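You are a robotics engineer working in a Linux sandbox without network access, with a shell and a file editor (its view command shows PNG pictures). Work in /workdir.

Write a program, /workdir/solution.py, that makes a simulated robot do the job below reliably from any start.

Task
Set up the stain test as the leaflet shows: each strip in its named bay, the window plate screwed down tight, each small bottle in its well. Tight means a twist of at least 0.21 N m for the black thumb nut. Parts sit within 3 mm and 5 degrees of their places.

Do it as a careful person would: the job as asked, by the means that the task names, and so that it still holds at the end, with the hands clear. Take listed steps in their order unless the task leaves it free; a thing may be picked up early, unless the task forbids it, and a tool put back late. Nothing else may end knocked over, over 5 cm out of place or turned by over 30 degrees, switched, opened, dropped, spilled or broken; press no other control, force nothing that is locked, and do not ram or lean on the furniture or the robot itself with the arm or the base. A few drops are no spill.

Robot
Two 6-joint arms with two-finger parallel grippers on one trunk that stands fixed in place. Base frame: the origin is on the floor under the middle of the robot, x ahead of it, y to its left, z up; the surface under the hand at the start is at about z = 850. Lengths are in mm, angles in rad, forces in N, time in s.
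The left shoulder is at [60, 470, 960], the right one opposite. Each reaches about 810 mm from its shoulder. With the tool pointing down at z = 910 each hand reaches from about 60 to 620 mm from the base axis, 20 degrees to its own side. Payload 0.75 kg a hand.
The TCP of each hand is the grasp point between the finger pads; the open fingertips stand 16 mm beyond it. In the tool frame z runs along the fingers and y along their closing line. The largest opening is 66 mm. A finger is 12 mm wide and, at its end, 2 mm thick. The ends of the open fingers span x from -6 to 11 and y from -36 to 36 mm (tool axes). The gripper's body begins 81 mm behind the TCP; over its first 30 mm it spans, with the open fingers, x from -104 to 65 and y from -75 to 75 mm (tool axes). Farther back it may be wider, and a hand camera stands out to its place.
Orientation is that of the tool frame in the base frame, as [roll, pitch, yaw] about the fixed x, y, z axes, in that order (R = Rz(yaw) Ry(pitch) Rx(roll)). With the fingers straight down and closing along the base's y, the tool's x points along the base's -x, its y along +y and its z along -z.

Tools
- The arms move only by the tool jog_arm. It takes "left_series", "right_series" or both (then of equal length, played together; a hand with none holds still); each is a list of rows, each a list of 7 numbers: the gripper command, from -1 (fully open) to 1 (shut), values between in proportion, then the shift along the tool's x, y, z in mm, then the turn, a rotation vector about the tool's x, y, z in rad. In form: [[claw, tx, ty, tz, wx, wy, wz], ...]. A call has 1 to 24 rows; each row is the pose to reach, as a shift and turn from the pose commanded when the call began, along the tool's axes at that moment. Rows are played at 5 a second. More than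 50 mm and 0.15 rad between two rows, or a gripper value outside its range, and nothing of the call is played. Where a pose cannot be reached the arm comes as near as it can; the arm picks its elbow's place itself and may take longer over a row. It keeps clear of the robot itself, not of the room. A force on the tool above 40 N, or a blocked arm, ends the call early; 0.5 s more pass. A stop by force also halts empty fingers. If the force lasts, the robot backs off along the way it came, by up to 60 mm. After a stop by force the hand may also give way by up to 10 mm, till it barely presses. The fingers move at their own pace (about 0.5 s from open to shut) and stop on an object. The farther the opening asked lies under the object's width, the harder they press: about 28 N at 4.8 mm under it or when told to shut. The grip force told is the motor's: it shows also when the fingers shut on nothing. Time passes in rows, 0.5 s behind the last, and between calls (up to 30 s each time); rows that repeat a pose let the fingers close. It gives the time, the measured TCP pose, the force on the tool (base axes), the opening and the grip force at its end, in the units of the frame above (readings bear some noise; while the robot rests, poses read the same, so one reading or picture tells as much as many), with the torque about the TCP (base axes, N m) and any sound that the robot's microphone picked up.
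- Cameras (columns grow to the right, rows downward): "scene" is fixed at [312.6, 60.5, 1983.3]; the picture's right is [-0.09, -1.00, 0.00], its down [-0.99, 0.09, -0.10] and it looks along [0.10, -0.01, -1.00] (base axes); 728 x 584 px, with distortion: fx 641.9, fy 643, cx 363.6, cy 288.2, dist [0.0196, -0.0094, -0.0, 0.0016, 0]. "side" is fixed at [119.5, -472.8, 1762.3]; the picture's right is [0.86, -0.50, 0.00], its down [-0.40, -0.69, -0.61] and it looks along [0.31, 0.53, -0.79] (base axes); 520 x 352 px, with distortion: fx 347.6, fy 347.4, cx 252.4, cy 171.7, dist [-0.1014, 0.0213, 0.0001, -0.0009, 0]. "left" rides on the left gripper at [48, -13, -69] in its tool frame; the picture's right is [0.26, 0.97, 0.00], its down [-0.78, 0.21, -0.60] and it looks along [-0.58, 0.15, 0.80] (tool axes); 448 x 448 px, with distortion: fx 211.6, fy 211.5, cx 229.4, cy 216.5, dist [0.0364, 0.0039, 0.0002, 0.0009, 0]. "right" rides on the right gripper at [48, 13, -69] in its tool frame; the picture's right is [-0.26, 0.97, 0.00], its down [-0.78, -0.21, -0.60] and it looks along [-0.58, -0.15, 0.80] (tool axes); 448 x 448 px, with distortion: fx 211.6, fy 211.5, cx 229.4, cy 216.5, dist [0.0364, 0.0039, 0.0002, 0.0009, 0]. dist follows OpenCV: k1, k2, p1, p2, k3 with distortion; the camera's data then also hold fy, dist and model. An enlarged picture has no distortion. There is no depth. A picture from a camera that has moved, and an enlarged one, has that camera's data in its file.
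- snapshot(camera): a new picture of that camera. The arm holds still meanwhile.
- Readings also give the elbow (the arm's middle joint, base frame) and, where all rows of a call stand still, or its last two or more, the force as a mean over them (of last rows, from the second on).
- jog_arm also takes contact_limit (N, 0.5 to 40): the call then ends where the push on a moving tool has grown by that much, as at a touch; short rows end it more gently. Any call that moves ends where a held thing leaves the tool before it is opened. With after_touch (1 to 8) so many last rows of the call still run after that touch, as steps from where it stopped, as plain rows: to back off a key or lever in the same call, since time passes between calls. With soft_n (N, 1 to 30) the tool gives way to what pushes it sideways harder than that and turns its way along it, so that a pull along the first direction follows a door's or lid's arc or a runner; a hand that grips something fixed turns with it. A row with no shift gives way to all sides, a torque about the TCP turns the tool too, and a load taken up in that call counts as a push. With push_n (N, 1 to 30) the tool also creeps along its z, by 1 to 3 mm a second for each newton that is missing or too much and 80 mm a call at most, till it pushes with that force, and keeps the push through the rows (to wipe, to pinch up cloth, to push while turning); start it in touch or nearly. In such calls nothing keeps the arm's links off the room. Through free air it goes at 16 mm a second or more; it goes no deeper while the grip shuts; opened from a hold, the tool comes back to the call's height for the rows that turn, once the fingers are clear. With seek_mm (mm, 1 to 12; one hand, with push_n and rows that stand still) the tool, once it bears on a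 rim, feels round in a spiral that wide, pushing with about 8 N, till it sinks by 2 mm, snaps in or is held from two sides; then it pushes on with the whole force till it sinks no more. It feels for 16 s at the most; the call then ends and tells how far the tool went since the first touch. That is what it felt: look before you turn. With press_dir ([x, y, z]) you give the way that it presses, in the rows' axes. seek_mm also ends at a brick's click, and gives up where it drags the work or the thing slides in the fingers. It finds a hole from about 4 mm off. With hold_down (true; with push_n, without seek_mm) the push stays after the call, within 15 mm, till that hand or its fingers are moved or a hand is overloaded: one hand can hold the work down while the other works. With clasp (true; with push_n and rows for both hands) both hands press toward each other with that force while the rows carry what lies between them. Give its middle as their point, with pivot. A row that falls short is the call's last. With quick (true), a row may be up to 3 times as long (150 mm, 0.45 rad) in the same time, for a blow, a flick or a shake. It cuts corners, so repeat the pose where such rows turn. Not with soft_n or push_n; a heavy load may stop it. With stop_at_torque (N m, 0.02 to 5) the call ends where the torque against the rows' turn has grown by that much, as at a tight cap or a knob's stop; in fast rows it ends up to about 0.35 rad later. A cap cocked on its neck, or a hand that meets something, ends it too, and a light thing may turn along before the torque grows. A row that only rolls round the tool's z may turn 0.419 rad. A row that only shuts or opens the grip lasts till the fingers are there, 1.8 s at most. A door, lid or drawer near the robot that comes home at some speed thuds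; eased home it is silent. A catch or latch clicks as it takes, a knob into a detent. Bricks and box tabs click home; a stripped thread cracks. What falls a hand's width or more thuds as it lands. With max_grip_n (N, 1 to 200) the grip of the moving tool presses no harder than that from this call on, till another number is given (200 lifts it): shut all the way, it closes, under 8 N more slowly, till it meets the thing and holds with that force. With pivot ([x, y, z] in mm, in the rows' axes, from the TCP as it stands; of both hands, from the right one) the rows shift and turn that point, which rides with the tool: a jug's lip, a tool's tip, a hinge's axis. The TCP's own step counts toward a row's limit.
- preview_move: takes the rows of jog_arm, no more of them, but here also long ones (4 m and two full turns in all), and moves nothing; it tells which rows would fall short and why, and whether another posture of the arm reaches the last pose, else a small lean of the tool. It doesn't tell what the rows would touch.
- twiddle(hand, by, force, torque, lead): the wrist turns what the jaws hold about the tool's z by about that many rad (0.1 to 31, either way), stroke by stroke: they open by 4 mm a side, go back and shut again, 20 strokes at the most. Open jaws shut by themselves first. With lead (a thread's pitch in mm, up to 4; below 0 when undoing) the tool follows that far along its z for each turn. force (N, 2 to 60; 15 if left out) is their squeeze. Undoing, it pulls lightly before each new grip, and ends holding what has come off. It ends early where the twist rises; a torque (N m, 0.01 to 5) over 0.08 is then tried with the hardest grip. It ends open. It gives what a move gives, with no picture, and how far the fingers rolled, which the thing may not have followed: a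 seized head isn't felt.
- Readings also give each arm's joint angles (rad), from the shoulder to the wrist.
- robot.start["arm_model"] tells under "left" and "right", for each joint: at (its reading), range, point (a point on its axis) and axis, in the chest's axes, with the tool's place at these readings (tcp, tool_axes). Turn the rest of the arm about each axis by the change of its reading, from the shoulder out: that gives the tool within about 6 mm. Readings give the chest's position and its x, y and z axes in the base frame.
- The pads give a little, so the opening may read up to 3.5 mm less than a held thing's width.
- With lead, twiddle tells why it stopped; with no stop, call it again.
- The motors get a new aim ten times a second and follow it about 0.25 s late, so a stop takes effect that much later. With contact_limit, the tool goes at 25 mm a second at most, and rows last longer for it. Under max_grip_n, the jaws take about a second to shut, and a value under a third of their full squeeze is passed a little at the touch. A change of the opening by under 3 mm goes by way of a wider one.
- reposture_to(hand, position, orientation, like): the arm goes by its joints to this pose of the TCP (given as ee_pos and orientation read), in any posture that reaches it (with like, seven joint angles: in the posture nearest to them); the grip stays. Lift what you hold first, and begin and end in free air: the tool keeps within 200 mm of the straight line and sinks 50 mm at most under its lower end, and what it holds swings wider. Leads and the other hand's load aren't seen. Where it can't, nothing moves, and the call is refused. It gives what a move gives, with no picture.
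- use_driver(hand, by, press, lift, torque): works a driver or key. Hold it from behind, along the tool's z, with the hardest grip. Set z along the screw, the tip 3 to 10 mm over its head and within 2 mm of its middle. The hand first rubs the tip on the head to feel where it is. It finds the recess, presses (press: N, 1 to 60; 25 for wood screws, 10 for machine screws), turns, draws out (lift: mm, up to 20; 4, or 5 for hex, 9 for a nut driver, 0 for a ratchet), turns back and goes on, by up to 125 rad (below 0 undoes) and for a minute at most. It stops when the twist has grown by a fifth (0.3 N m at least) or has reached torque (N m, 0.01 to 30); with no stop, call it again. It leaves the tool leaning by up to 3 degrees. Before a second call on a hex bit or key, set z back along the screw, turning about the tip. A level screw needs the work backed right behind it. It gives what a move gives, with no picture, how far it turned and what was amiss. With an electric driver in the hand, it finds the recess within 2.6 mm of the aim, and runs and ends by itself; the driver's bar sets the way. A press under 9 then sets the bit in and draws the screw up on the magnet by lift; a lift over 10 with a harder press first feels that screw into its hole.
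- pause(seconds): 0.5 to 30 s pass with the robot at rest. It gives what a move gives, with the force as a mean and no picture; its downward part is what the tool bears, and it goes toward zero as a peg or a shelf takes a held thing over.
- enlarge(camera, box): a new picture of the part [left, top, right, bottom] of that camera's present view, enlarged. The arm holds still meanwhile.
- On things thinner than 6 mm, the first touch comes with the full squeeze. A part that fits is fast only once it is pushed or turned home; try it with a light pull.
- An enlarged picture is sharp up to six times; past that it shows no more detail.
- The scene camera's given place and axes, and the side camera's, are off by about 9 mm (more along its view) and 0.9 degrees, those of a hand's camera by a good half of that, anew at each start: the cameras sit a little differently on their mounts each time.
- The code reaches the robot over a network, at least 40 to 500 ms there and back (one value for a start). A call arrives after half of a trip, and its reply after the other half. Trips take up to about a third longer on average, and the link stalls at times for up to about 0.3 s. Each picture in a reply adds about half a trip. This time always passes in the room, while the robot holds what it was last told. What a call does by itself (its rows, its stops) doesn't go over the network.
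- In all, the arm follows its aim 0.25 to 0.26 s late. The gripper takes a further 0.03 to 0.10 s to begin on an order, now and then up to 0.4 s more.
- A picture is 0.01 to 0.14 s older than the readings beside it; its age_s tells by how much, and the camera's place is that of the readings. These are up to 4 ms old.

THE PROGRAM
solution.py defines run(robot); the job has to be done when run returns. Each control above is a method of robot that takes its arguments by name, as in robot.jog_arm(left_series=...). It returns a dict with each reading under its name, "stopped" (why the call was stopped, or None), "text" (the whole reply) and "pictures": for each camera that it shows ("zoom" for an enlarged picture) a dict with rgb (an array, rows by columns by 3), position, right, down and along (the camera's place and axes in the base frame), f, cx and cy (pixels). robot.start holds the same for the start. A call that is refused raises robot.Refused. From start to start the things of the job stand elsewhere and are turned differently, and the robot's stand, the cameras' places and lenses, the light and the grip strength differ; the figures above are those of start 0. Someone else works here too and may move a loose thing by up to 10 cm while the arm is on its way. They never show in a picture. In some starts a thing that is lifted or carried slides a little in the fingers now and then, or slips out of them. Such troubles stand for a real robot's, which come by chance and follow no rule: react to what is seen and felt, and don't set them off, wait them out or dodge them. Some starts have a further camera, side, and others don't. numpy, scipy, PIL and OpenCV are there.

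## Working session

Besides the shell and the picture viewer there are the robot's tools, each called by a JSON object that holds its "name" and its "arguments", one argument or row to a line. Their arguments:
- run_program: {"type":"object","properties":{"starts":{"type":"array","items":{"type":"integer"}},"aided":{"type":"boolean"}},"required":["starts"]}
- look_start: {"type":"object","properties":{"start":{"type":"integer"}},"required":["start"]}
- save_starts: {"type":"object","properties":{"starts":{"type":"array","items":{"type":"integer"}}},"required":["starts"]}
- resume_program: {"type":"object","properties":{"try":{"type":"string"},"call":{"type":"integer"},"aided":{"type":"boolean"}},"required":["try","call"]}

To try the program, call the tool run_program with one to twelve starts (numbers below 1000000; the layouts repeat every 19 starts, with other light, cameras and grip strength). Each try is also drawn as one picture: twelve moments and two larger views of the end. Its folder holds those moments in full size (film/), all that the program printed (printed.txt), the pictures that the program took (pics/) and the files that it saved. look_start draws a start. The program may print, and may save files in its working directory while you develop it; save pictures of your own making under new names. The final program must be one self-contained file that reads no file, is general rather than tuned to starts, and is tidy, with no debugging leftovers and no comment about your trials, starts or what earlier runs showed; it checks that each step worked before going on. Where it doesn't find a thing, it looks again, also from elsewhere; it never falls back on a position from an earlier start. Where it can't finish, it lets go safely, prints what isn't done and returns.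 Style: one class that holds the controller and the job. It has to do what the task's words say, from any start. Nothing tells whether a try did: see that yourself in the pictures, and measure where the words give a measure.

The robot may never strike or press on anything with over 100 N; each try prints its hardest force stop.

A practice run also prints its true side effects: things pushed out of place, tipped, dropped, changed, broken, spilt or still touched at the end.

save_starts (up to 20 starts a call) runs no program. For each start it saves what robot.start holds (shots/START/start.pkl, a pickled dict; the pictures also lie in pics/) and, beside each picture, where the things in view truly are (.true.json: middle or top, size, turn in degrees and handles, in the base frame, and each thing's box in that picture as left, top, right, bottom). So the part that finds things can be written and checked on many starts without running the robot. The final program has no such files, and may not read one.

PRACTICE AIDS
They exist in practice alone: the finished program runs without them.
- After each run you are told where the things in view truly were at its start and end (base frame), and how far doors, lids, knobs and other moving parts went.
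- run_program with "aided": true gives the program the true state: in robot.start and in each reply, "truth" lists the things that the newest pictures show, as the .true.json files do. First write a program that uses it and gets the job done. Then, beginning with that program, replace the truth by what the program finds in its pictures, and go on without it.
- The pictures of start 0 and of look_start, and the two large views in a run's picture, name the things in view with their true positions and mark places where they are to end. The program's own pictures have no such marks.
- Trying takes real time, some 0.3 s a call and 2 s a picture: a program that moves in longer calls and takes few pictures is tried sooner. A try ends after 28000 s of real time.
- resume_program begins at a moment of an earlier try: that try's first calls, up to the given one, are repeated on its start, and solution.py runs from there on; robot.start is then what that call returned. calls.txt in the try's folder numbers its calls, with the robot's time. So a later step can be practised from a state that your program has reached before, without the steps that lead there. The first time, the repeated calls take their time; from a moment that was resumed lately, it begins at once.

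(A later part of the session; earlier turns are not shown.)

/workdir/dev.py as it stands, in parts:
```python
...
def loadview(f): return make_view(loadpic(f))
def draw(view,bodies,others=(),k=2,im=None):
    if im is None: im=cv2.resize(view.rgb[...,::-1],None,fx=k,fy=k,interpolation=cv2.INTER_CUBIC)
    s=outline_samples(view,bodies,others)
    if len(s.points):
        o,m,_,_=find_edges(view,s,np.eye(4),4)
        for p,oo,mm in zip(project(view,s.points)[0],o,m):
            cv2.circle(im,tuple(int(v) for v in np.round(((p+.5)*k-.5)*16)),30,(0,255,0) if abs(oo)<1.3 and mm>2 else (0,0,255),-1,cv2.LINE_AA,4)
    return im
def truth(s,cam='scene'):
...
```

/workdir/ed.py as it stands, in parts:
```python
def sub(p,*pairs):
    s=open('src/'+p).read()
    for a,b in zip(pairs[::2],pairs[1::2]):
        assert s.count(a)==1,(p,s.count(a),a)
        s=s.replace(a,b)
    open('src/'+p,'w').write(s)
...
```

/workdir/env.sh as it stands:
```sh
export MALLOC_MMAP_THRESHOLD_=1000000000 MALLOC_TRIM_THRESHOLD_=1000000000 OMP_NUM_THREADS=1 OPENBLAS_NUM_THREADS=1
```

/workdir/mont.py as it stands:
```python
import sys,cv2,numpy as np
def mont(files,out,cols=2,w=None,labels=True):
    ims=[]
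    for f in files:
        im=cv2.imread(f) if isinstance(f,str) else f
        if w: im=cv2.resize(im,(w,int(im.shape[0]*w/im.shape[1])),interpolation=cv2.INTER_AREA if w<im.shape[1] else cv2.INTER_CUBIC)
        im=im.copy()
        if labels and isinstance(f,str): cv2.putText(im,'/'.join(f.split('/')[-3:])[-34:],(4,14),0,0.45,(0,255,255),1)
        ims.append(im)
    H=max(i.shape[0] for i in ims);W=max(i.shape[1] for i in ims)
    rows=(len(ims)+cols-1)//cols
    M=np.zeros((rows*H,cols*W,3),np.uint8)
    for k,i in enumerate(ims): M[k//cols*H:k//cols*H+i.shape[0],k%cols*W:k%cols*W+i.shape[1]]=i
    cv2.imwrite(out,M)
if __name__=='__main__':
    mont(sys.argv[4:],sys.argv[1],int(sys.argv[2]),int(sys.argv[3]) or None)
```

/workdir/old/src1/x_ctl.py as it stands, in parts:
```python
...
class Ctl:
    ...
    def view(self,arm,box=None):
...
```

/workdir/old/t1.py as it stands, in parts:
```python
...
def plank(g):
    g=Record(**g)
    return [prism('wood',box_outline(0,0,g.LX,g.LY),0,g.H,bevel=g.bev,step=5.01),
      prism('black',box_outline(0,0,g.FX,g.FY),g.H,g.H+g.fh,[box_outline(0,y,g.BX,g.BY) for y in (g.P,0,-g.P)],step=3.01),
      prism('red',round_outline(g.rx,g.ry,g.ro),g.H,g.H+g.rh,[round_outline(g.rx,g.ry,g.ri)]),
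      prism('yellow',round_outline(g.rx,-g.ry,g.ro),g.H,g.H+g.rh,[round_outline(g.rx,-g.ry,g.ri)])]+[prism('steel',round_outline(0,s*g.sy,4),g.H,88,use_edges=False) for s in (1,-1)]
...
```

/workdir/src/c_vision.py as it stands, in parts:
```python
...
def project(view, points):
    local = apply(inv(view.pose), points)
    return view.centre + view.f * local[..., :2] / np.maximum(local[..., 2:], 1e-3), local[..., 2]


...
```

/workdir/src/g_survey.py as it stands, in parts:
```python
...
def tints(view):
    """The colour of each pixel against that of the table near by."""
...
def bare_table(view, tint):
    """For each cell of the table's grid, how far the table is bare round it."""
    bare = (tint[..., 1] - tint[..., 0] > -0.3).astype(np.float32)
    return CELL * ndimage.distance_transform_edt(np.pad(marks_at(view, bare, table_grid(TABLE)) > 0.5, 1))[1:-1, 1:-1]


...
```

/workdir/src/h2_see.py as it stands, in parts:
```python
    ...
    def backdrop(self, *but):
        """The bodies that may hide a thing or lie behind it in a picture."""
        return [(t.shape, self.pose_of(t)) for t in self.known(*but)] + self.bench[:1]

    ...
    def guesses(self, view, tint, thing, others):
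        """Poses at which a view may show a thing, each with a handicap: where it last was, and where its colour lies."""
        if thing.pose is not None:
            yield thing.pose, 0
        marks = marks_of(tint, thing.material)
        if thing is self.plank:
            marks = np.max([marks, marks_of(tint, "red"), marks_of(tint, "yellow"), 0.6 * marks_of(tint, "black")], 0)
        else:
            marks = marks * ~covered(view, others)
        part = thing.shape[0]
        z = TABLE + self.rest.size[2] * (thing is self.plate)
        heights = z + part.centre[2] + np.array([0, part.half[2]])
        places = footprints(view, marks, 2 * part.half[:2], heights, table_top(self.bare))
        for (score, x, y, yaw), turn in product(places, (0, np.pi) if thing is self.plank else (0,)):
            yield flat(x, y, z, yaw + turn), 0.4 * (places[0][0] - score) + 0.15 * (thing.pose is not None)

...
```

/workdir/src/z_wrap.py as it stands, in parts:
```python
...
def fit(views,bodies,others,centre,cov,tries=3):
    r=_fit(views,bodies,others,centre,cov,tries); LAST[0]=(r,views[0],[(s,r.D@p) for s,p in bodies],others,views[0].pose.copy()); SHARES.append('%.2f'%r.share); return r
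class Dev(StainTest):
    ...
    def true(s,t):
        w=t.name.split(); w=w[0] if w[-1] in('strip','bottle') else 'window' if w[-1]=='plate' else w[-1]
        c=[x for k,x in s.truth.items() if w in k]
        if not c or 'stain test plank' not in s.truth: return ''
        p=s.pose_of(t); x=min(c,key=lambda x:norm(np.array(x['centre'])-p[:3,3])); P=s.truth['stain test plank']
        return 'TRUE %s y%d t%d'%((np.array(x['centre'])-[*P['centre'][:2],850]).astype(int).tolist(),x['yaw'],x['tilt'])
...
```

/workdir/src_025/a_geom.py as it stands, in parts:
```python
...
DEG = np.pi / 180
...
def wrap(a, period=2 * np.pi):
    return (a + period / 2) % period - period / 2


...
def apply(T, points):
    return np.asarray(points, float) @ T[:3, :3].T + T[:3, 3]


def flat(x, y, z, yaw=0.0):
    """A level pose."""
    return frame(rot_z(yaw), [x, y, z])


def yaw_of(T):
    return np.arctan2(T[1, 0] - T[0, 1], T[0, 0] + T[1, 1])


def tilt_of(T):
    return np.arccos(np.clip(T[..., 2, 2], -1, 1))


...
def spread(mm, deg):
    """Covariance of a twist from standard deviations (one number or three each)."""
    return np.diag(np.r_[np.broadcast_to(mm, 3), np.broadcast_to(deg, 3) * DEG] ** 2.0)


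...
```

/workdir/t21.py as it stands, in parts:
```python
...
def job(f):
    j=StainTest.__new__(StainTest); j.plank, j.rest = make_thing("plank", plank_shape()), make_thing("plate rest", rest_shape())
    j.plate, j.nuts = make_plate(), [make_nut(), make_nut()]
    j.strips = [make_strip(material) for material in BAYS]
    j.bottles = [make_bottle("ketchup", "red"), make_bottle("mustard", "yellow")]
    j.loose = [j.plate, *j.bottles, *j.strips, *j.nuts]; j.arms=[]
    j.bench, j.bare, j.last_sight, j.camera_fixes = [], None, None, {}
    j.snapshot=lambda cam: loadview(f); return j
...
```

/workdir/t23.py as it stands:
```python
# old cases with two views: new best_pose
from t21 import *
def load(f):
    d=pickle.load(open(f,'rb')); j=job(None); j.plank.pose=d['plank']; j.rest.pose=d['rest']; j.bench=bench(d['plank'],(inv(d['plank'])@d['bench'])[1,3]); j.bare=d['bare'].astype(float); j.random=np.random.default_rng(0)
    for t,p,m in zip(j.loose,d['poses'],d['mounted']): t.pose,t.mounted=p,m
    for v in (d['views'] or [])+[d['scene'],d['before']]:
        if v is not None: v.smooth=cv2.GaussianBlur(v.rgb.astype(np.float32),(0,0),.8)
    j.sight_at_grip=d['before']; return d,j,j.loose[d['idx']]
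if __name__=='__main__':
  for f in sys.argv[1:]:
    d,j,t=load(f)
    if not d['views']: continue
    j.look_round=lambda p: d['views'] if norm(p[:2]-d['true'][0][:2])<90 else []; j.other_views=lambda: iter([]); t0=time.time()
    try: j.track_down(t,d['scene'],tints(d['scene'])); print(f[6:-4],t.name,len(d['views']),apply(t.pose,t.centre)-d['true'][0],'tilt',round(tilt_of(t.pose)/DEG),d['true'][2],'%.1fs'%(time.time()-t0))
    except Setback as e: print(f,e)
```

```bash
cd /workdir; . ./env.sh; cat > t24.py <<'EOF'
from t21 import *
run=sys.argv[1]; fs=sorted(glob.glob(run+'/pics/*_scene.png')); j=job(fs[1]); view=loadview(fs[1]); tint=tints(view); j.bare=bare_table(view,tint)
cov = spread([6, 6, 15], [0.7, 0.7, 4]); print(truth(int(run.split('start')[1]))['plank'][:3,3], view.pose[:3,3])
for pose,h in j.guesses(view,tint,j.plank,[]):
    f=fit([view],[(j.plank.shape,pose)],[],pose[:3,3],cov,tries=2); p=f.D@pose
    print(pose[:3,3],round(yaw_of(pose)/DEG),'h %.2f'%h,'->',p[:3,3],round(yaw_of(p)/DEG),'sh %.2f n %d'%(f.share,f.count))
EOF
python t24.py runs/031_start115; ls runs/031_start115/pics/*scene.png | head -3; cat dev.py
```

```text
[510. -60. 850.] [ 409.5   90.1 1980.1]
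[515. -42. 850.] 0 h 0.00 -> [515.16 -45.14 830.86] 0 sh 1.00 n 303
[515. -42. 850.] 180 h 0.00 -> [515.18 -45.16 830.66] -180 sh 1.00 n 303
[788. -36. 850.] 0 h 0.18 -> [804.8  -28.93 868.14] 0 sh 0.30 n 127
[788. -36. 850.] 180 h 0.18 -> [804.84 -28.98 868.  ] -180 sh 0.30 n 125
[ 791. -504.  850.] 0 h 0.19 -> [ 791.45 -505.05  857.11] 4 sh 0.08 n 33
[ 791. -504.  850.] 180 h 0.19 -> [ 791.56 -505.66  855.8 ] -178 sh 0.06 n 25
[764. 183. 850.] 170 h 0.20 -> [768.78 178.14 856.49] 169 sh 0.10 n 34
[764. 183. 850.] -10 h 0.20 -> [766.87 178.01 854.16] -11 sh 0.11 n 40
runs/031_start115/pics/000_scene.png
runs/031_start115/pics/009_scene.png
runs/031_start115/pics/012_scene.png
import json,glob,pickle,os,time
import numpy as np
np.set_printoptions(precision=2,suppress=True,linewidth=200)
os.system('cat /workdir/src/[a-h]*.py > /tmp/all_%d.py'%os.getpid()); _f='/tmp/all_%d.py'%os.getpid(); exec(compile(open(_f).read(),_f,'exec'))
from mont import mont
def loadpic(f):
    p=json.load(open(f[:-4]+'.json')); p['rgb']=cv2.imread(f)[...,::-1].copy(); return p
def loadview(f): return make_view(loadpic(f))
def draw(view,bodies,others=(),k=2,im=None):
    if im is None: im=cv2.resize(view.rgb[...,::-1],None,fx=k,fy=k,interpolation=cv2.INTER_CUBIC)
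    s=outline_samples(view,bodies,others)
    if len(s.points):
        o,m,_,_=find_edges(view,s,np.eye(4),4)
        for p,oo,mm in zip(project(view,s.points)[0],o,m):
            cv2.circle(im,tuple(int(v) for v in np.round(((p+.5)*k-.5)*16)),30,(0,255,0) if abs(oo)<1.3 and mm>2 else (0,0,255),-1,cv2.LINE_AA,4)
    return im
def truth(s,cam='scene'):
    T={}
    for c in ('scene','side','left','right'):
        f=f'/workdir/shots/{s%19}/pics/000_{c}.true.json'
        for t in json.load(open(f))['things']:
            w=t['name'].split(); P=flat(*t['centre'][:2],t['foot_top_z'][0],t['yaw']*DEG+np.pi/2)
            if 'strip' in w: k=w[0]
            elif 'plank' in w: k='plank'
            elif 'rest' in w: k='rest'; P=P@flat(0,0,0,np.pi/2)
            elif 'plate' in w: k='plate'; P=P@flat(0,0,0,np.pi/2)
            elif 'leaflet' in w: k='leaflet'; P=flat(*t['centre'],t['yaw']*DEG+np.pi/2)
            elif 'nut' in w:
                P=P@flat(0,0,0,-np.pi/2); k='nut0' if 'nut0' not in T or norm(T['nut0'][:2,3]-P[:2,3])<5 else 'nut1'
            elif 'bottle' in w: k='red' if 'ketchup' in w else 'yellow'
            else: continue
            T[k]=P
    return T
```

```bash
cd /workdir; . ./env.sh; cat >> t24.py <<'EOF'
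ims=[]
for yaw in (0,np.pi):
    p=flat(515.16,-45.14,830.8,yaw); im=draw(view,[(j.plank.shape,p)],k=3); c=(project(view,p[:3,3])[0]*3).astype(int); ims.append(im[c[1]-200:c[1]+200,c[0]-450:c[0]+450])
cv2.imwrite('v/a.png',np.vstack(ims))
EOF
python t24.py runs/031_start115 >/dev/null; cat src/a_geom.py | sed -n 1,112p
```

```text
from collections import Counter
from contextlib import suppress
from functools import partial
from itertools import compress, product
from types import SimpleNamespace as Record

import cv2
import numpy as np
from numpy.linalg import inv, norm
from scipy import ndimage
from scipy.optimize import linprog
from scipy.spatial import ConvexHull
from scipy.spatial.transform import Rotation

# ---------------------------------------------------------------- rigid motions

DEG = np.pi / 180
UP = np.array([0.0, 0.0, 1.0])


def frame(R=None, p=None):
    T = np.eye(4)
    if R is not None:
        T[:3, :3] = R
    if p is not None:
        T[:3, 3] = p
    return T


def rot(v):
    return cv2.Rodrigues(np.asarray(v, float))[0]


def rot_log(R):
    return Rotation.from_matrix(R).as_rotvec()


def rot_z(a):
    c, s = np.cos(a), np.sin(a)
    return np.array([[c, -s, 0], [s, c, 0], [0, 0, 1.0]])


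def skew(v):
    return np.array([[0, -v[2], v[1]], [v[2], 0, -v[0]], [-v[1], v[0], 0.0]])


def wrap(a, period=2 * np.pi):
    return (a + period / 2) % period - period / 2


def unit(v):
    v = np.asarray(v, float)
    return v / np.maximum(norm(v, axis=-1, keepdims=True), 1e-9)


def apply(T, points):
    return np.asarray(points, float) @ T[:3, :3].T + T[:3, 3]


def flat(x, y, z, yaw=0.0):
    """A level pose."""
    return frame(rot_z(yaw), [x, y, z])


def yaw_of(T):
    return np.arctan2(T[1, 0] - T[0, 1], T[0, 0] + T[1, 1])


def tilt_of(T):
    return np.arccos(np.clip(T[..., 2, 2], -1, 1))


def shifted(T, shift, turn=np.zeros(3)):
    """One pose or many, shifted and turned in place."""
    T = T.copy()
    T[..., :3, 3] += shift
    if np.any(turn):
        T[..., :3, :3] = rot(turn) @ T[..., :3, :3]
    return T


def motion(twist, centre):
    """The rigid motion that turns by twist[3:] about centre and shifts by twist[:3]."""
    R = rot(twist[3:])
    return frame(R, centre + twist[:3] - R @ centre)


def gap(A, B):
    """Shift and turn, in the common frame, that take pose A to pose B."""
    return np.r_[B[:3, 3] - A[:3, 3], rot_log(B[:3, :3] @ A[:3, :3].T)]


def blend(A, B, s):
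    return motion(gap(A, B) * s, A[:3, 3]) @ A


def move_twist(source, target):
    """Matrix that restates a small twist about the point source as one about the point target."""
    M = np.eye(6)
    M[:3, 3:] = -skew(target - source)
    return M


def spread(mm, deg):
    """Covariance of a twist from standard deviations (one number or three each)."""
    return np.diag(np.r_[np.broadcast_to(mm, 3), np.broadcast_to(deg, 3) * DEG] ** 2.0)


def turned(cov, R):
    M = np.kron(np.eye(2), R)
    return M @ cov @ M.T
```

View /workdir/v/a.png

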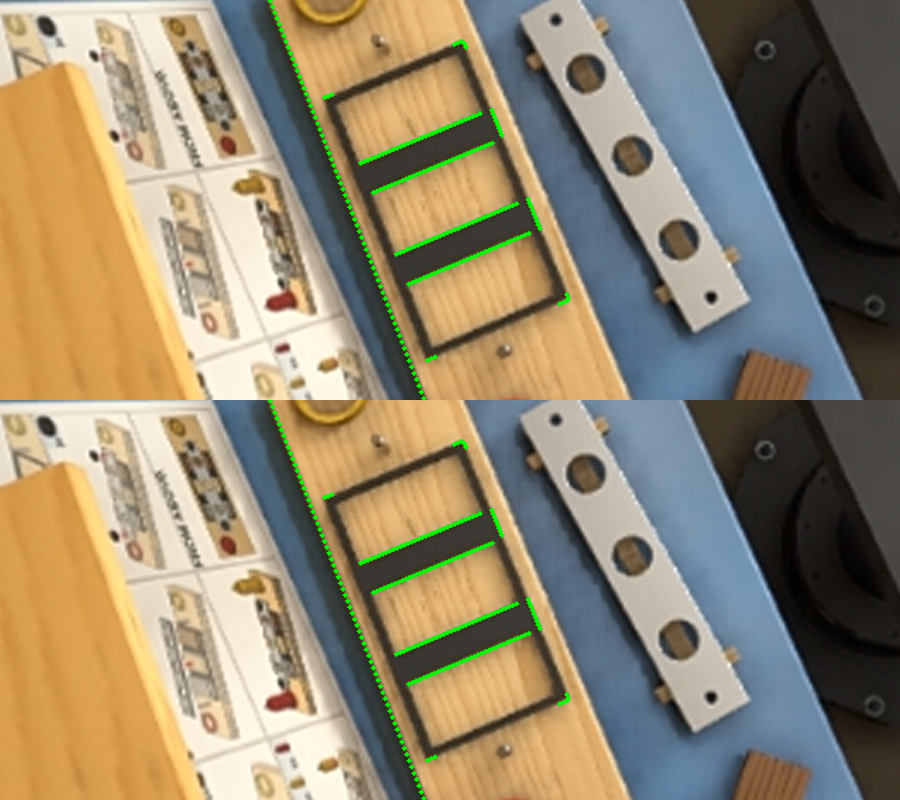

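```bash
cd /workdir; . ./env.sh; cat ed.py; cat src/h5_screw.py; python - <<'EOF'
from ed import *
sub('h2_see','''        for (score, x, y, yaw), turn in product(places, (0, np.pi) if thing is self.plank else (0,)):
            yield flat(x, y, z, yaw + turn), 0.4''','''        for score, x, y, yaw in places:
            yield flat(x, y, z, wrap(yaw, np.pi)), 0.4''')
EOF
```

```text
def sub(p,*pairs):
    s=open('src/'+p).read()
    for a,b in zip(pairs[::2],pairs[1::2]):
        assert s.count(a)==1,(p,s.count(a),a)
        s=s.replace(a,b)
    open('src/'+p,'w').write(s)
def cut(p,a,b,new):
    s=open('src/'+p).read(); i=s.index(a); j=s.index(b,i) if b else len(s); open('src/'+p,'w').write(s[:i]+new+s[j:])

    # ------------------------------------------------------------ screwing

    def plan_strokes(self, nut):
        """The arm, the grasp and the first and last heading for the best clockwise strokes on a nut."""
        headings = -np.arange(40) * FLAT / 4
        T = np.array([flat(*nut.pose[:3, 3], heading) for heading in headings])[:, None] @ nut.grasps
        best, least = None, np.inf
        for arm in self.arms:
            cost, q = strain(arm, T), motor_angles(arm, T)
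            possible = np.isfinite(cost)
            if not possible.any():
                continue
            cost[possible] += crowding(arm, T[possible], NUT_OPENING, self.obstacles(arm, nut), lifts=[0])
            effort = np.abs(np.roll(q, -1, 0) - q) / (FLAT / 4)
            cost = np.where(effort.max(-1) < 3, cost + 2 * effort[..., :5].max(-1), np.inf)
            for first, flats in product(range(40), range(1, 6)):
                total = cost[np.arange(first - 1, first + 4 * flats + 1) % 40].max(0) + 8 / flats
                if total.min() < least:
                    least = total.min()
                    best = Record(arm=arm, grasp=nut.grasps[total.argmin()], first=headings[first],
                                  last=headings[first] - flats * FLAT)
        if best is None:
            raise Setback("no arm can turn the thumb nut")
        return best

    def nip(self, arm, poses):
        """Turns the held nut on in small steps. It is tight once the twist is reached or forces the jaws apart."""
        narrowest, friction = self.opening(arm), 0.06 + 0.25 * (np.pi - tilt_of(poses[0]))
        for T in poses:
            self.line(arm, T, step=30, free=False)
            twist = self.reading[arm.hand + "_moment"][2] - friction
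            narrowest = min(narrowest, self.opening(arm))
            if twist > TIGHT or (twist > TIGHT / 2 and self.opening(arm) > narrowest + 0.6):
                return True
        return False

    def screw(self, nut, turns):
        """Screws a nut down, stroke by stroke, till it has made so many turns in all or is tight."""
        for arm in self.arms:
            self.park(arm)
        plan = self.plan_strokes(nut)
        arm, arm.grip = plan.arm, grip_for(NUT_OPENING)
        at = lambda heading: flat(*nut.pose[:3, 3], heading) @ plan.grasp
        arc = lambda a, b, step: [at(h) for h in np.linspace(a, b, int(abs(b - a) / step) + 2)[1:]]
        now = lambda near: near + wrap(yaw_of(self.tool(arm) @ inv(plan.grasp)) - near)
        on_flats = lambda: plan.first + 6 * DEG - (plan.first + 6 * DEG - yaw_of(nut.pose)) % FLAT
        self.travel(arm, motor_angles(arm, standoff(arm, at(on_flats()))))
        self.see_plank(arm)
        self.settle(arm, self.raised(arm, at(on_flats()), 20), mm=2, deg=1, tries=2)
        for stroke in range(150):
            start = on_flats()
            if stroke % 4 == 0:
                self.settle(arm, at(start), mm=1.5, deg=0.8)
                self.see_plank(arm)
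                self.settle(arm, at(start), mm=1.5, deg=0.8)
            self.grip(arm, 0)
            if abs(self.opening(arm) - nut.size[1]) > 3.5:
                nut.mounted = nut.turns > 1
                raise Setback("the fingers did not close on the thumb nut")
            nut.tight = nut.tight and self.nip(arm, arc(start, start - 12 * DEG, 3.1 * DEG))
            way = arc(now(start), min(plan.last, now(start)), 0.14)
            if not nut.tight and self.line(arm, *way, step=30, free=False, stop_at_torque=0.25):
                reached = now((start + plan.last) / 2)
                nut.tight = self.nip(arm, arc(reached, max(reached - 24 * DEG, plan.last - 9 * DEG), 3.1 * DEG))
            end = now((start + plan.last) / 2)
            nut.turns += (start - end) / (2 * np.pi)
            nut.pose = flat(*nut.pose[:2, 3], TABLE + max(PLATE_TOP, STUD_TOP - NUT_DROP - THREAD_PITCH * nut.turns), end)
            self.grip(arm, NUT_OPENING)
            if nut.tight or nut.turns >= turns:
                break
            self.line(arm, *arc(end, on_flats(), 0.14), step=30)
        self.rise(arm)

    def tighten(self):
        """Runs one nut nearly down, so that the plate can't tip; then tightens both in turn till one no longer gives."""
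        self.survey()
        if not all(nut.mounted for nut in self.nuts):
            return
        if not any(nut.tight for nut in self.nuts) and self.nuts[0].turns < RUN_DOWN:
            self.screw(self.nuts[0], RUN_DOWN)
        for nut in self.nuts[::-1] * 4:
            before = nut.turns
            self.screw(nut, max(before + 1, RUN_DOWN + 2.5))
            if not nut.tight:
                raise Setback("a thumb nut does not get tight")
            if nut.turns - before < 0.07 and all(nut.tight for nut in self.nuts):
                self.screwed_down = True
                return
        raise Setback("the thumb nuts keep giving")Traceback (most recent call last):
  File "<stdin>", line 2, in <module>
  File "/workdir/ed.py", line 2, in sub
    s=open('src/'+p).read()
      ~~~~^^^^^^^^^^
FileNotFoundError: [Errno 2] No such file or directory: 'src/h2_see'
```

```bash
cd /workdir; sed -i "s#'src/'+p#'src/'+p.replace('.py','')+'.py'#g" ed.py; grep -E 'slipped|FELL' runs/02[2-5]_start*/log.txt | cut -c1-140; for s in 111 112 113 114 116 117 118 119 120 121 122; do echo == $s; grep -E 'DROP|Giving|LEFT|Traceback' runs/031_start$s/log.txt | cut -c1-110; done
```

```text
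runs/025_start12/log.txt:Trying again: the composite strip has slipped out of the fingers.
runs/025_start14/log.txt:Trying again: the window plate has slipped out of the fingers.
runs/025_start16/log.txt:Trying again: the plastic strip has slipped out of the fingers.
runs/025_start17/log.txt:Trying again: the pine strip has slipped out of the fingers.
runs/025_start6/log.txt:Trying again: the pine strip has slipped out of the fingers.
runs/025_start8/log.txt:Trying again: the composite strip has slipped out of the fingers.
== 111
#213 t390  DROP pine strip [-30.6 180.3 131.4] 12
#284 t502  DROP composite strip [-57.6 239.1 120.7] 0
#384 t652  DROP window plate [  0.8  -4.4 113.6] 1
Giving up: the window plate is not in its place
Giving up: a thumb nut is not on its stud
Giving up: the ketchup bottle is not in its place
Giving up: the mustard bottle is not in its place
LEFT ['the window plate is not in its place', 'a thumb nut is not on its stud', 'a thumb nut is not on its stu
== 112
#49 t83  DROP plastic strip [-29.5 108.  169.4] 1
#201 t316  DROP pine strip [105.  291.6  99.4] 4
#272 t430  DROP composite strip [-142.1  110.8   78.6] 0
#304 t527  DROP window plate [-72.1 168.8 116.4] 0
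Giving up: the composite strip is not in its place
Giving up: the window plate is not in its place
#353 t666  DROP thumb nut [ -10.5 -128.5  120. ] 0
#488 t869  DROP thumb nut [-210.3   19.9   51.7] 0
#553 t980  DROP ketchup bottle [-195.4 -143.1  237.5] 1
#618 t1082  DROP mustard bottle [ -28.3 -315.1   70. ] 1
LEFT ['the composite strip is not in its place', 'the window plate is not in its place']
== 113
#48 t84  DROP plastic strip [-16.1 202.3 107.2] 1
#119 t202  DROP pine strip [  7.4 157.7 111.2] 8
#190 t325  DROP composite strip [-165.4   76.7   68.2] 0
#259 t436  DROP window plate [-140.4   12.9   77.7] 1
Giving up: the window plate is not in its place
#335 t553  DROP thumb nut [ -85.5 -178.3   84.9] 0
#419 t684  DROP thumb nut [  27.8 -199.4  154.4] 31
Giving up: a thumb nut is not on its stud
Traceback (most recent call last):
== 114
#47 t88  DROP plastic strip [ 35.8 208.  112. ] 2
#166 t297  DROP pine strip [-22.2 181.3 135.4] 15
#274 t483  DROP composite strip [-127.9  -23.6  112.5] 8
Giving up: the composite strip is not in its place
Giving up: the window plate is not in its place
#446 t949  DROP thumb nut [  -9.6 -130.2  121.3] 0
#595 t1200  DROP thumb nut [-221.3  -46.7  123.9] 0
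#666 t1336  DROP ketchup bottle [-163.6 -192.2   96.6] 1
#811 t1643  DROP mustard bottle [   0.7 -202.5  122.6] 1
Giving up: the mustard bottle is not in its place
LEFT ['the composite strip is not in its place', 'the window plate is not in its place', 'the mustard bottle i
== 116
#48 t88  DROP plastic strip [ 82.4 407.3 116.1] 1
#169 t270  DROP pine strip [-106.2   84.4  100. ] 7
#205 t371  DROP window plate [-216.4 -126.6  211.9] 0
Giving up: the pine strip is not in its place
#396 t709  DROP composite strip [-163.3  221.9   80.5] 1
#694 t1115  DROP thumb nut [ -61.  -162.5  220.2] 1
#819 t1307  DROP thumb nut [-22.3  93.2 183.3] 1
#893 t1442  DROP ketchup bottle [  91.4 -254.6  137.7] 7
Traceback (most recent call last):
Traceback (most recent call last):
== 117
#48 t99  DROP plastic strip [ -9.2 266.7  91.7] 1
#124 t243  DROP pine strip [-39.9 193.   87.9] 20
#224 t433  DROP composite strip [-75.1 -45.8 109. ] 9
Giving up: the composite strip is not in its place
Giving up: the window plate is not in its place
#462 t1183  DROP thumb nut [  19.4 -267.7   66.2] 3
Giving up: a thumb nut is not on its stud
#597 t1427  DROP ketchup bottle [-122.6 -197.6   88.8] 17
#671 t1580  DROP mustard bottle [ -20.1 -370.4   94. ] 1
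LEFT ['the composite strip is not in its place', 'the window plate is not in its place', 'a thumb nut is not o
== 118
#48 t79  DROP plastic strip [ 43.2 178.6 122.2] 3
#243 t416  DROP pine strip [-111.4   55.6   93.7] 4
Giving up: the pine strip is not in its place
#443 t798  DROP composite strip [-159.8  296.7   49.4] 0
#602 t1020  DROP window plate [  1.8 -27.9 139.4] 3
#700 t1154  DROP thumb nut [ -22.  -138.3  157.4] 1
#786 t1270  DROP thumb nut [-263.5 -447.6  116. ] 5
Traceback (most recent call last):
== 119
#46 t80  DROP plastic strip [-14.4  93.2 127.1] 0
#115 t189  DROP pine strip [-143.6  208.2   74.2] 1
#238 t399  DROP composite strip [-23.9 212.4 143.7] 5
#390 t631  DROP window plate [-107.6  -28.7   85.5] 1
Giving up: the window plate is not in its place
#465 t748  DROP thumb nut [-126.9 -256.9  174.1] 0
#536 t857  DROP thumb nut [ 78.3 -73.  162.5] 7
Giving up: a thumb nut is not on its stud
#647 t1094  DROP ketchup bottle [-208.5   98.6   79.2] 1
Giving up: the ketchup bottle is not in its place
Traceback (most recent call last):
== 120
#48 t81  DROP plastic strip [ 19.2 160.4 137.3] 0
#186 t367  DROP pine strip [-104.   313.6   66. ] 1
#282 t510  DROP composite strip [-156.4   29.6   64.4] 1
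#349 t612  DROP window plate [-53.1 -10.5 100.4] 0
Giving up: the window plate is not in its place
#478 t790  DROP thumb nut [  6.9 -19.9 124.3] 11
#559 t927  DROP ketchup bottle [-89.  -30.6 109.4] 1
#630 t1043  DROP mustard bottle [   1.2 -315.7  106.6] 0
LEFT ['the window plate is not in its place']
== 121
#49 t84  DROP plastic strip [ 1.3 78.  83.3] 1
#116 t184  DROP pine strip [-126.5  232.3  105. ] 18
#187 t298  DROP composite strip [-190.2   61.2  140.3] 1
#367 t550  DROP thumb nut [-171.5 -105.    58.7] 0
#439 t670  DROP ketchup bottle [-148.7  -81.   113.1] 0
#505 t773  DROP mustard bottle [  14.7 -189.5  125.3] 0
Giving up: the mustard bottle is not in its place
LEFT ['the mustard bottle is not in its place']
== 122
#47 t86  DROP plastic strip [ 20.7 183.8 106. ] 6
Giving up: the plastic strip is not in its place
#156 t346  DROP pine strip [-30.5 168.9 127. ] 4
Giving up: the pine strip is not in its place
#289 t711  DROP composite strip [-158.3   21.2   64.6] 1
#354 t836  DROP window plate [-103.8   20.4  108. ] 0
Giving up: the window plate is not in its place
#457 t1078  DROP thumb nut [-240.  -168.6  126.1] 1
Giving up: a thumb nut is not on its stud
Giving up: the ketchup bottle is not in its place
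Giving up: the mustard bottle is not in its place
LEFT ['the plastic strip is not in its place', 'the pine strip is not in its place', 'the window plate is not 
```

```bash
cd /workdir; . ./env.sh; python - <<'EOF'
from ed import *
sub('h2_see','''        for (score, x, y, yaw), turn in product(places, (0, np.pi) if thing is self.plank else (0,)):
            yield flat(x, y, z, yaw + turn), 0.4''','''        for score, x, y, yaw in places:
            yield flat(x, y, z, wrap(yaw, np.pi)), 0.4''')
s=open('t23.py').read(); s=s[:s.index("if __name__")]
s+='''def true(d,t):
    w=t.name.split(); w=w[0] if w[-1] in('strip','bottle') else 'window' if w[-1]=='plate' else w[-1]
    c=[x for x in d['truth'] if w in x['name']]; P=[x for x in d['truth'] if 'plank' in x['name']][0]
    if not c: return None
    at=lambda x: np.array(x['centre'])-[*P['centre'][:2],850]
    x=min(c,key=lambda x:norm(at(x)+np.r_[d['plank'][:2,3],850]-d['at'])); return at(x),x['yaw'],x['tilt']
def rel(d,t,p): return None if p is None else apply(p,(t.corners.min(0)+t.corners.max(0))/2)-np.r_[d['plank'][:2,3],850]
def verdict(d,t,p):
    T=true(d,t)
    if T is None: return 'GONE '+('ok' if p is None else 'FALSEPOS')
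    far=norm(T[0]+np.r_[d['plank'][:2,3],850]-d['at'])
    if p is None: return 'none '+('ok(far %d)'%far if far>70 else 'MISSED')+' true %s t%d'%(T[0].round(),T[2])
    e=norm(rel(d,t,p)-T[0]); tl=tilt_of(p)/DEG; te=abs(tl-T[2]) if 'strip' not in t.name else abs(min(tl,180-tl)-min(T[2],180-T[2]))
    return '%s e%.0f tilt %d/%d true %s'%('ok' if e<7 and te<9 else 'WRONG',e,tl,T[2],T[0].round())
if __name__=='__main__':
  for f in sys.argv[1:]:
    d,j,t=load(f); print(f[14:17],f[-8:-4],t.name[:7],len(d['views']),verdict(d,t,d['result']))
'''
open('t23.py','w').write(s)
EOF
python t23.py runs/031_start*/case*.pkl > /tmp/cases.txt; wc -l /tmp/cases.txt; grep -c ' ok' /tmp/cases.txt; grep -v ' ok' /tmp/cases.txt | cut -c1-90
```

```text
0 /tmp/cases.txt
0Traceback (most recent call last):
  File "/workdir/t23.py", line 25, in <module>
    d,j,t=load(f); print(f[14:17],f[-8:-4],t.name[:7],len(d['views']),verdict(d,t,d['result']))
                                                                      ~~~~~~~^^^^^^^^^^^^^^^^^
  File "/workdir/t23.py", line 17, in verdict
    T=true(d,t)
  File "/workdir/t23.py", line 11, in true
    c=[x for x in d['truth'] if w in x['name']]; P=[x for x in d['truth'] if 'plank' in x['name']][0]
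                                                   ~~~~~~~~~~~~~~~~~~~~~~~~~~~~~~~~~~~~~~~~~~~~~~~^^^
IndexError: list index out of range
```

```bash
cd /workdir; . ./env.sh; python - <<'EOF'
import pickle,glob
from t23 import *
for f in sorted(glob.glob('runs/031_start*/case*.pkl'))[::12]:
    d=pickle.load(open(f,'rb')); print(f,len(d['truth']),[x['name'] for x in d['truth']][:12])
EOF
grep -c TRUE runs/031_start11[1-4]/log.txt; cat runs/031_start112/printed.txt | head; ls runs/031_start*/case*.pkl | wc -l
```

```text
runs/031_start111/case0099.pkl 8 ['plastic test strip', 'pine test strip', 'composite test strip', 'window plate', 'small ketchup bottle', 'small mustard bottle', 'black thumb nut', 'black thumb nut']
runs/031_start112/case0373.pkl 8 ['plastic test strip', 'pine test strip', 'composite test strip', 'window plate', 'small ketchup bottle', 'small mustard bottle', 'black thumb nut', 'black thumb nut']
runs/031_start113/case0518.pkl 9 ['plastic test strip', 'pine test strip', 'composite test strip', 'window plate', 'small ketchup bottle', 'small mustard bottle', 'black thumb nut', 'black thumb nut', 'plate rest']
runs/031_start113/case0706.pkl 9 ['plastic test strip', 'pine test strip', 'composite test strip', 'window plate', 'small ketchup bottle', 'small mustard bottle', 'black thumb nut', 'black thumb nut', 'plate rest']
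runs/031_start113/case0829.pkl 9 ['plastic test strip', 'pine test strip', 'composite test strip', 'window plate', 'small ketchup bottle', 'small mustard bottle', 'black thumb nut', 'black thumb nut', 'plate rest']
runs/031_start114/case0382.pkl 9 ['plastic test strip', 'pine test strip', 'composite test strip', 'window plate', 'small ketchup bottle', 'small mustard bottle', 'black thumb nut', 'black thumb nut', 'plate rest']
runs/031_start114/case0882.pkl 9 ['plastic test strip', 'pine test strip', 'composite test strip', 'window plate', 'small ketchup bottle', 'small mustard bottle', 'black thumb nut', 'black thumb nut', 'plate rest']
runs/031_start117/case0144.pkl 8 ['plastic test strip', 'pine test strip', 'composite test strip', 'window plate', 'small ketchup bottle', 'small mustard bottle', 'black thumb nut', 'black thumb nut']
runs/031_start117/case0410.pkl 8 ['plastic test strip', 'pine test strip', 'composite test strip', 'window plate', 'small ketchup bottle', 'small mustard bottle', 'black thumb nut', 'black thumb nut']
runs/031_start118/case0628.pkl 9 ['plastic test strip', 'pine test strip', 'composite test strip', 'window plate', 'small ketchup bottle', 'small mustard bottle', 'black thumb nut', 'black thumb nut', 'plate rest']
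runs/031_start119/case0066.pkl 9 ['plastic test strip', 'pine test strip', 'composite test strip', 'window plate', 'small ketchup bottle', 'small mustard bottle', 'black thumb nut', 'black thumb nut', 'plate rest']
runs/031_start119/case0675.pkl 9 ['plastic test strip', 'pine test strip', 'composite test strip', 'window plate', 'small ketchup bottle', 'small mustard bottle', 'black thumb nut', 'black thumb nut', 'plate rest']
runs/031_start119/case0875.pkl 9 ['plastic test strip', 'pine test strip', 'composite test strip', 'window plate', 'small ketchup bottle', 'small mustard bottle', 'black thumb nut', 'black thumb nut', 'plate rest']
runs/031_start120/case0579.pkl 9 ['plastic test strip', 'pine test strip', 'composite test strip', 'window plate', 'small ketchup bottle', 'small mustard bottle', 'black thumb nut', 'black thumb nut', 'plate rest']
runs/031_start122/case0144.pkl 9 ['plastic test strip', 'pine test strip', 'composite test strip', 'window plate', 'small ketchup bottle', 'small mustard bottle', 'black thumb nut', 'black thumb nut', 'plate rest']
runs/031_start122/case0477.pkl 9 ['plastic test strip', 'pine test strip', 'composite test strip', 'window plate', 'small ketchup bottle', 'small mustard bottle', 'black thumb nut', 'black thumb nut', 'plate rest']
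runs/031_start122/case0589.pkl 8 ['plastic test strip', 'pine test strip', 'composite test strip', 'window plate', 'small ketchup bottle', 'small mustard bottle', 'black thumb nut', 'plate rest']
runs/031_start122/case0701.pkl 8 ['plastic test strip', 'pine test strip', 'composite test strip', 'window plate', 'small ketchup bottle', 'small mustard bottle', 'black thumb nut', 'plate rest']
runs/031_start122/case0813.pkl 8 ['plastic test strip', 'pine test strip', 'composite test strip', 'window plate', 'small ketchup bottle', 'small mustard bottle', 'black thumb nut', 'plate rest']
runs/031_start111/log.txt:26
runs/031_start112/log.txt:34
runs/031_start113/log.txt:33
runs/031_start114/log.txt:52

222
```

```bash
cd /workdir; . ./env.sh; python - <<'EOF'
s=open('t23.py').read()
s=s.replace("; P=[x for x in d['truth'] if 'plank' in x['name']][0]","; P=dict(centre=truth(d['start'])['plank'][:3,3])")
s=s.replace("j.sight_at_grip=d['before'];","j.reference=d['before']; d['start']=int(f.split('start')[1].split('/')[0]);")
open('t23.py','w').write(s)
EOF
python t23.py runs/031_start*/case*.pkl > /tmp/cases.txt; wc -l /tmp/cases.txt; grep -c ' ok' /tmp/cases.txt; grep -v ' ok' /tmp/cases.txt | cut -c1-90 | awk '{k=$1$3$5$NF; if(!(k in s)){s[k]=1; print}}'
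```

```text
222 /tmp/cases.txt
171
111 0099 pine st 2 WRONG e278 tilt 8/0 true [-73. 334.  12.]
111 0107 plastic 2 none MISSED true [ 0. 75. 53.] t0
111 0140 plastic 2 WRONG e64 tilt 6/0 true [ 0. 75. 53.]
111 0405 window  2 WRONG e3 tilt 16/0 true [ 2. -7. 92.]
111 0426 window  2 WRONG e75 tilt 1/0 true [-30.  -7.  70.]
113 0440 thumb n 2 WRONG e7 tilt 151/180 true [  18. -179.   50.]
113 0518 thumb n 2 WRONG e226 tilt 146/0 true [   2. -124.   90.]
114 0294 composi 2 WRONG e126 tilt 10/19 true [-103.  -43.   20.]
114 0366 window  2 WRONG e27 tilt 3/0 true [-22. -75.  51.]
114 0382 composi 2 WRONG e124 tilt 19/19 true [-103.  -43.   19.]
114 0686 ketchup 2 WRONG e23 tilt 118/60 true [-150. -123.   52.]
114 0831 mustard 2 none MISSED true [  -1. -204.  127.] t0
114 0882 mustard 2 WRONG e24 tilt 86/90 true [  97. -189.   22.]
116 0715 thumb n 2 WRONG e3 tilt 46/0 true [ -60. -162.   50.]
117 0244 composi 2 WRONG e110 tilt 4/180 true [-102.  -76.   12.]
117 0286 window  2 WRONG e24 tilt 17/0 true [-34. -73.  51.]
117 0294 composi 2 none MISSED true [-102.  -76.   12.] t180
118 0263 pine st 2 WRONG e75 tilt 105/33 true [-101.   50.   25.]
118 0329 pine st 2 WRONG e82 tilt 173/25 true [-97.  46.  24.]
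119 0582 thumb n 2 WRONG e3 tilt 113/123 true [ 91. -74.  18.]
120 0068 plastic 2 none MISSED true [ 21. 153.  69.] t18
120 0498 thumb n 2 WRONG e2 tilt 15/0 true [-191.   99.    9.]
122 0067 plastic 2 WRONG e4 tilt 159/0 true [ -1. 190.  69.]
122 0176 pine st 2 WRONG e73 tilt 71/81 true [-95. 155.  52.]
122 0258 pine st 2 none MISSED true [-95. 155.  52.] t81
122 0398 pine st 2 WRONG e89 tilt 9/0 true [-185.  144.   12.]
```

```bash
cd /workdir; . ./env.sh; cat > t25.py <<'EOF'
from t23 import *
def show(d,j,t,p,marks=None,w=325):
    v=d['scene']; T=true(d,t); c=T[0]+np.r_[d['plank'][:2,3],850] if T else d['at']; c=(c+d['at'])/2 if norm(c-d['at'])<200 else c
    px=project(v,c)[0].astype(int); r=80; crop=lambda im,k: cv2.resize(np.pad(im,((r*k,r*k),(r*k,r*k),(0,0)))[px[1]*k:(px[1]+2*r)*k,px[0]*k:(px[0]+2*r)*k],(w,w),interpolation=cv2.INTER_AREA)
    B=[(t.shape,p)] if p is not None else None
    im=draw(v,B,j.backdrop(t),k=2) if B else cv2.resize(v.rgb[...,::-1],None,fx=2,fy=2)
    m=np.dstack([(np.float32(d['marks'] if marks is None else marks)*255).astype(np.uint8)]*3)
    out=[crop(im,2),crop(m,1)]+[cv2.resize(draw(u,B,j.backdrop(t),k=1) if B else u.rgb[...,::-1],(w,w),interpolation=cv2.INTER_AREA) for u in d['views']]
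    return np.hstack(out+[np.zeros((w,w,3),np.uint8)]*(4-len(out)))
if __name__=='__main__':
    rows=[]
    for a in sys.argv[1:]:
        s,n=a.split(':'); d,j,t=load('runs/031_start%s/case%04d.pkl'%(s,int(n))); rows.append(show(d,j,t,d['result']))
    cv2.imwrite('v/a.png',np.vstack(rows))
EOF
python t25.py 114:294 117:244 118:263 122:176
```

```text
(no output)
```

View /workdir/v/a.png

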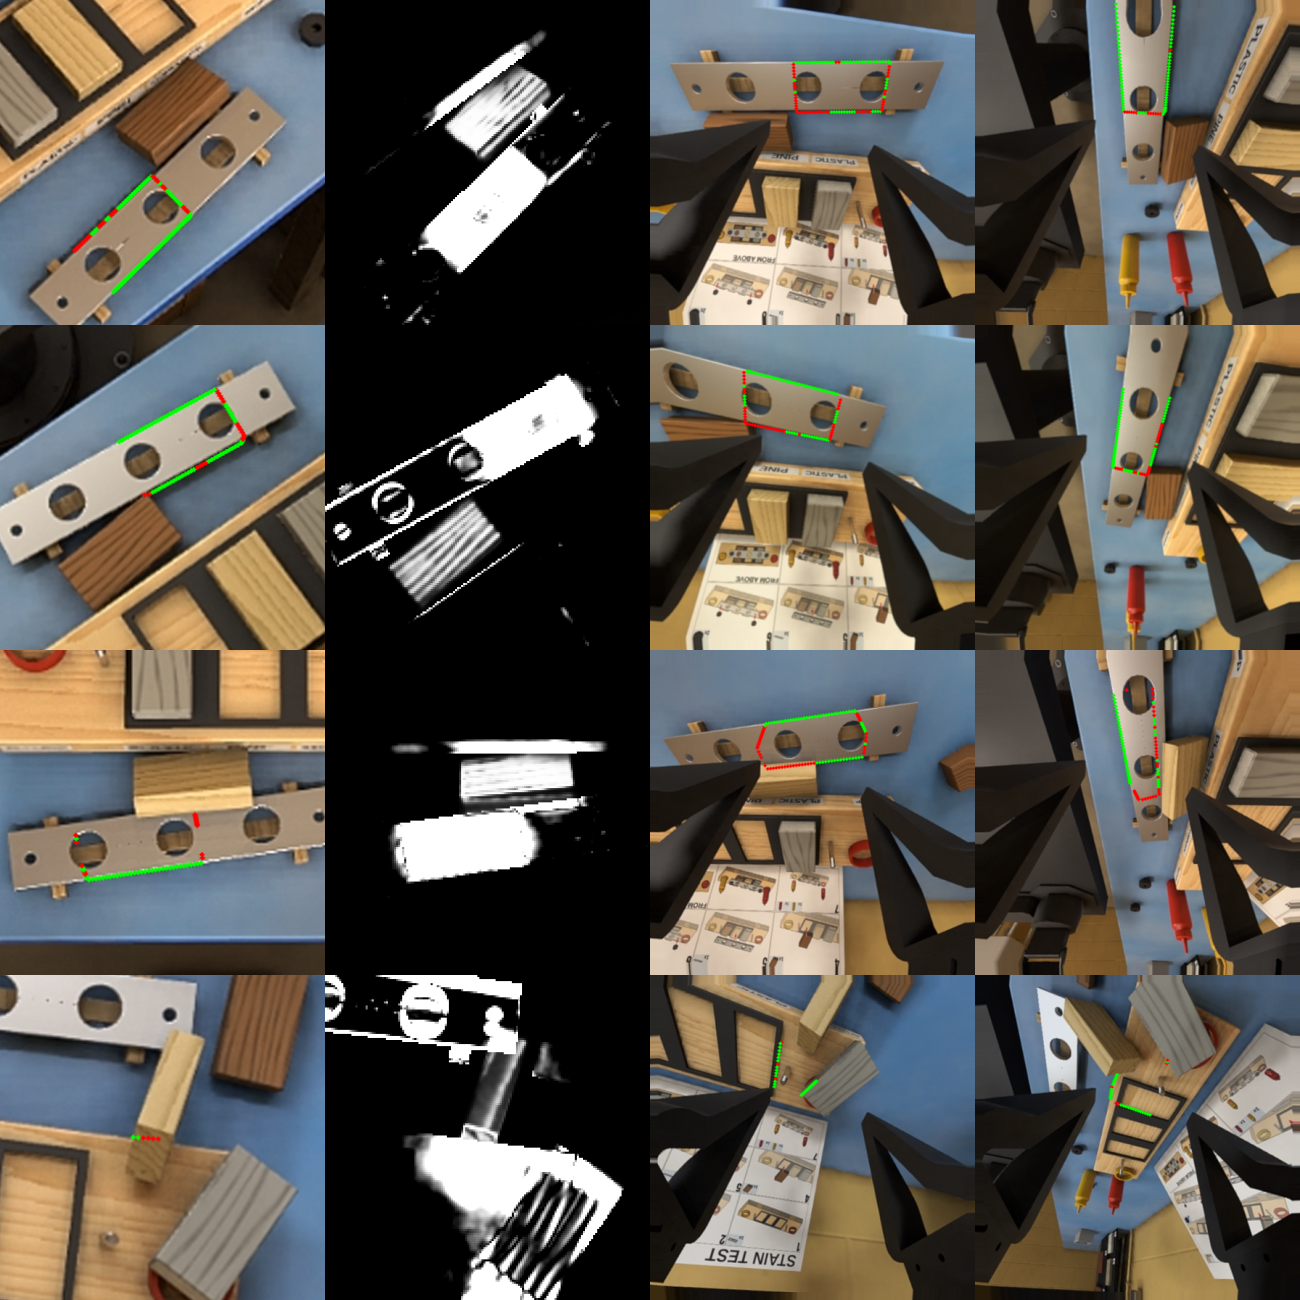

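```bash
cd /workdir; . ./env.sh; python t25.py 111:405 111:426 114:366 117:286
```

```text
(no output)
```

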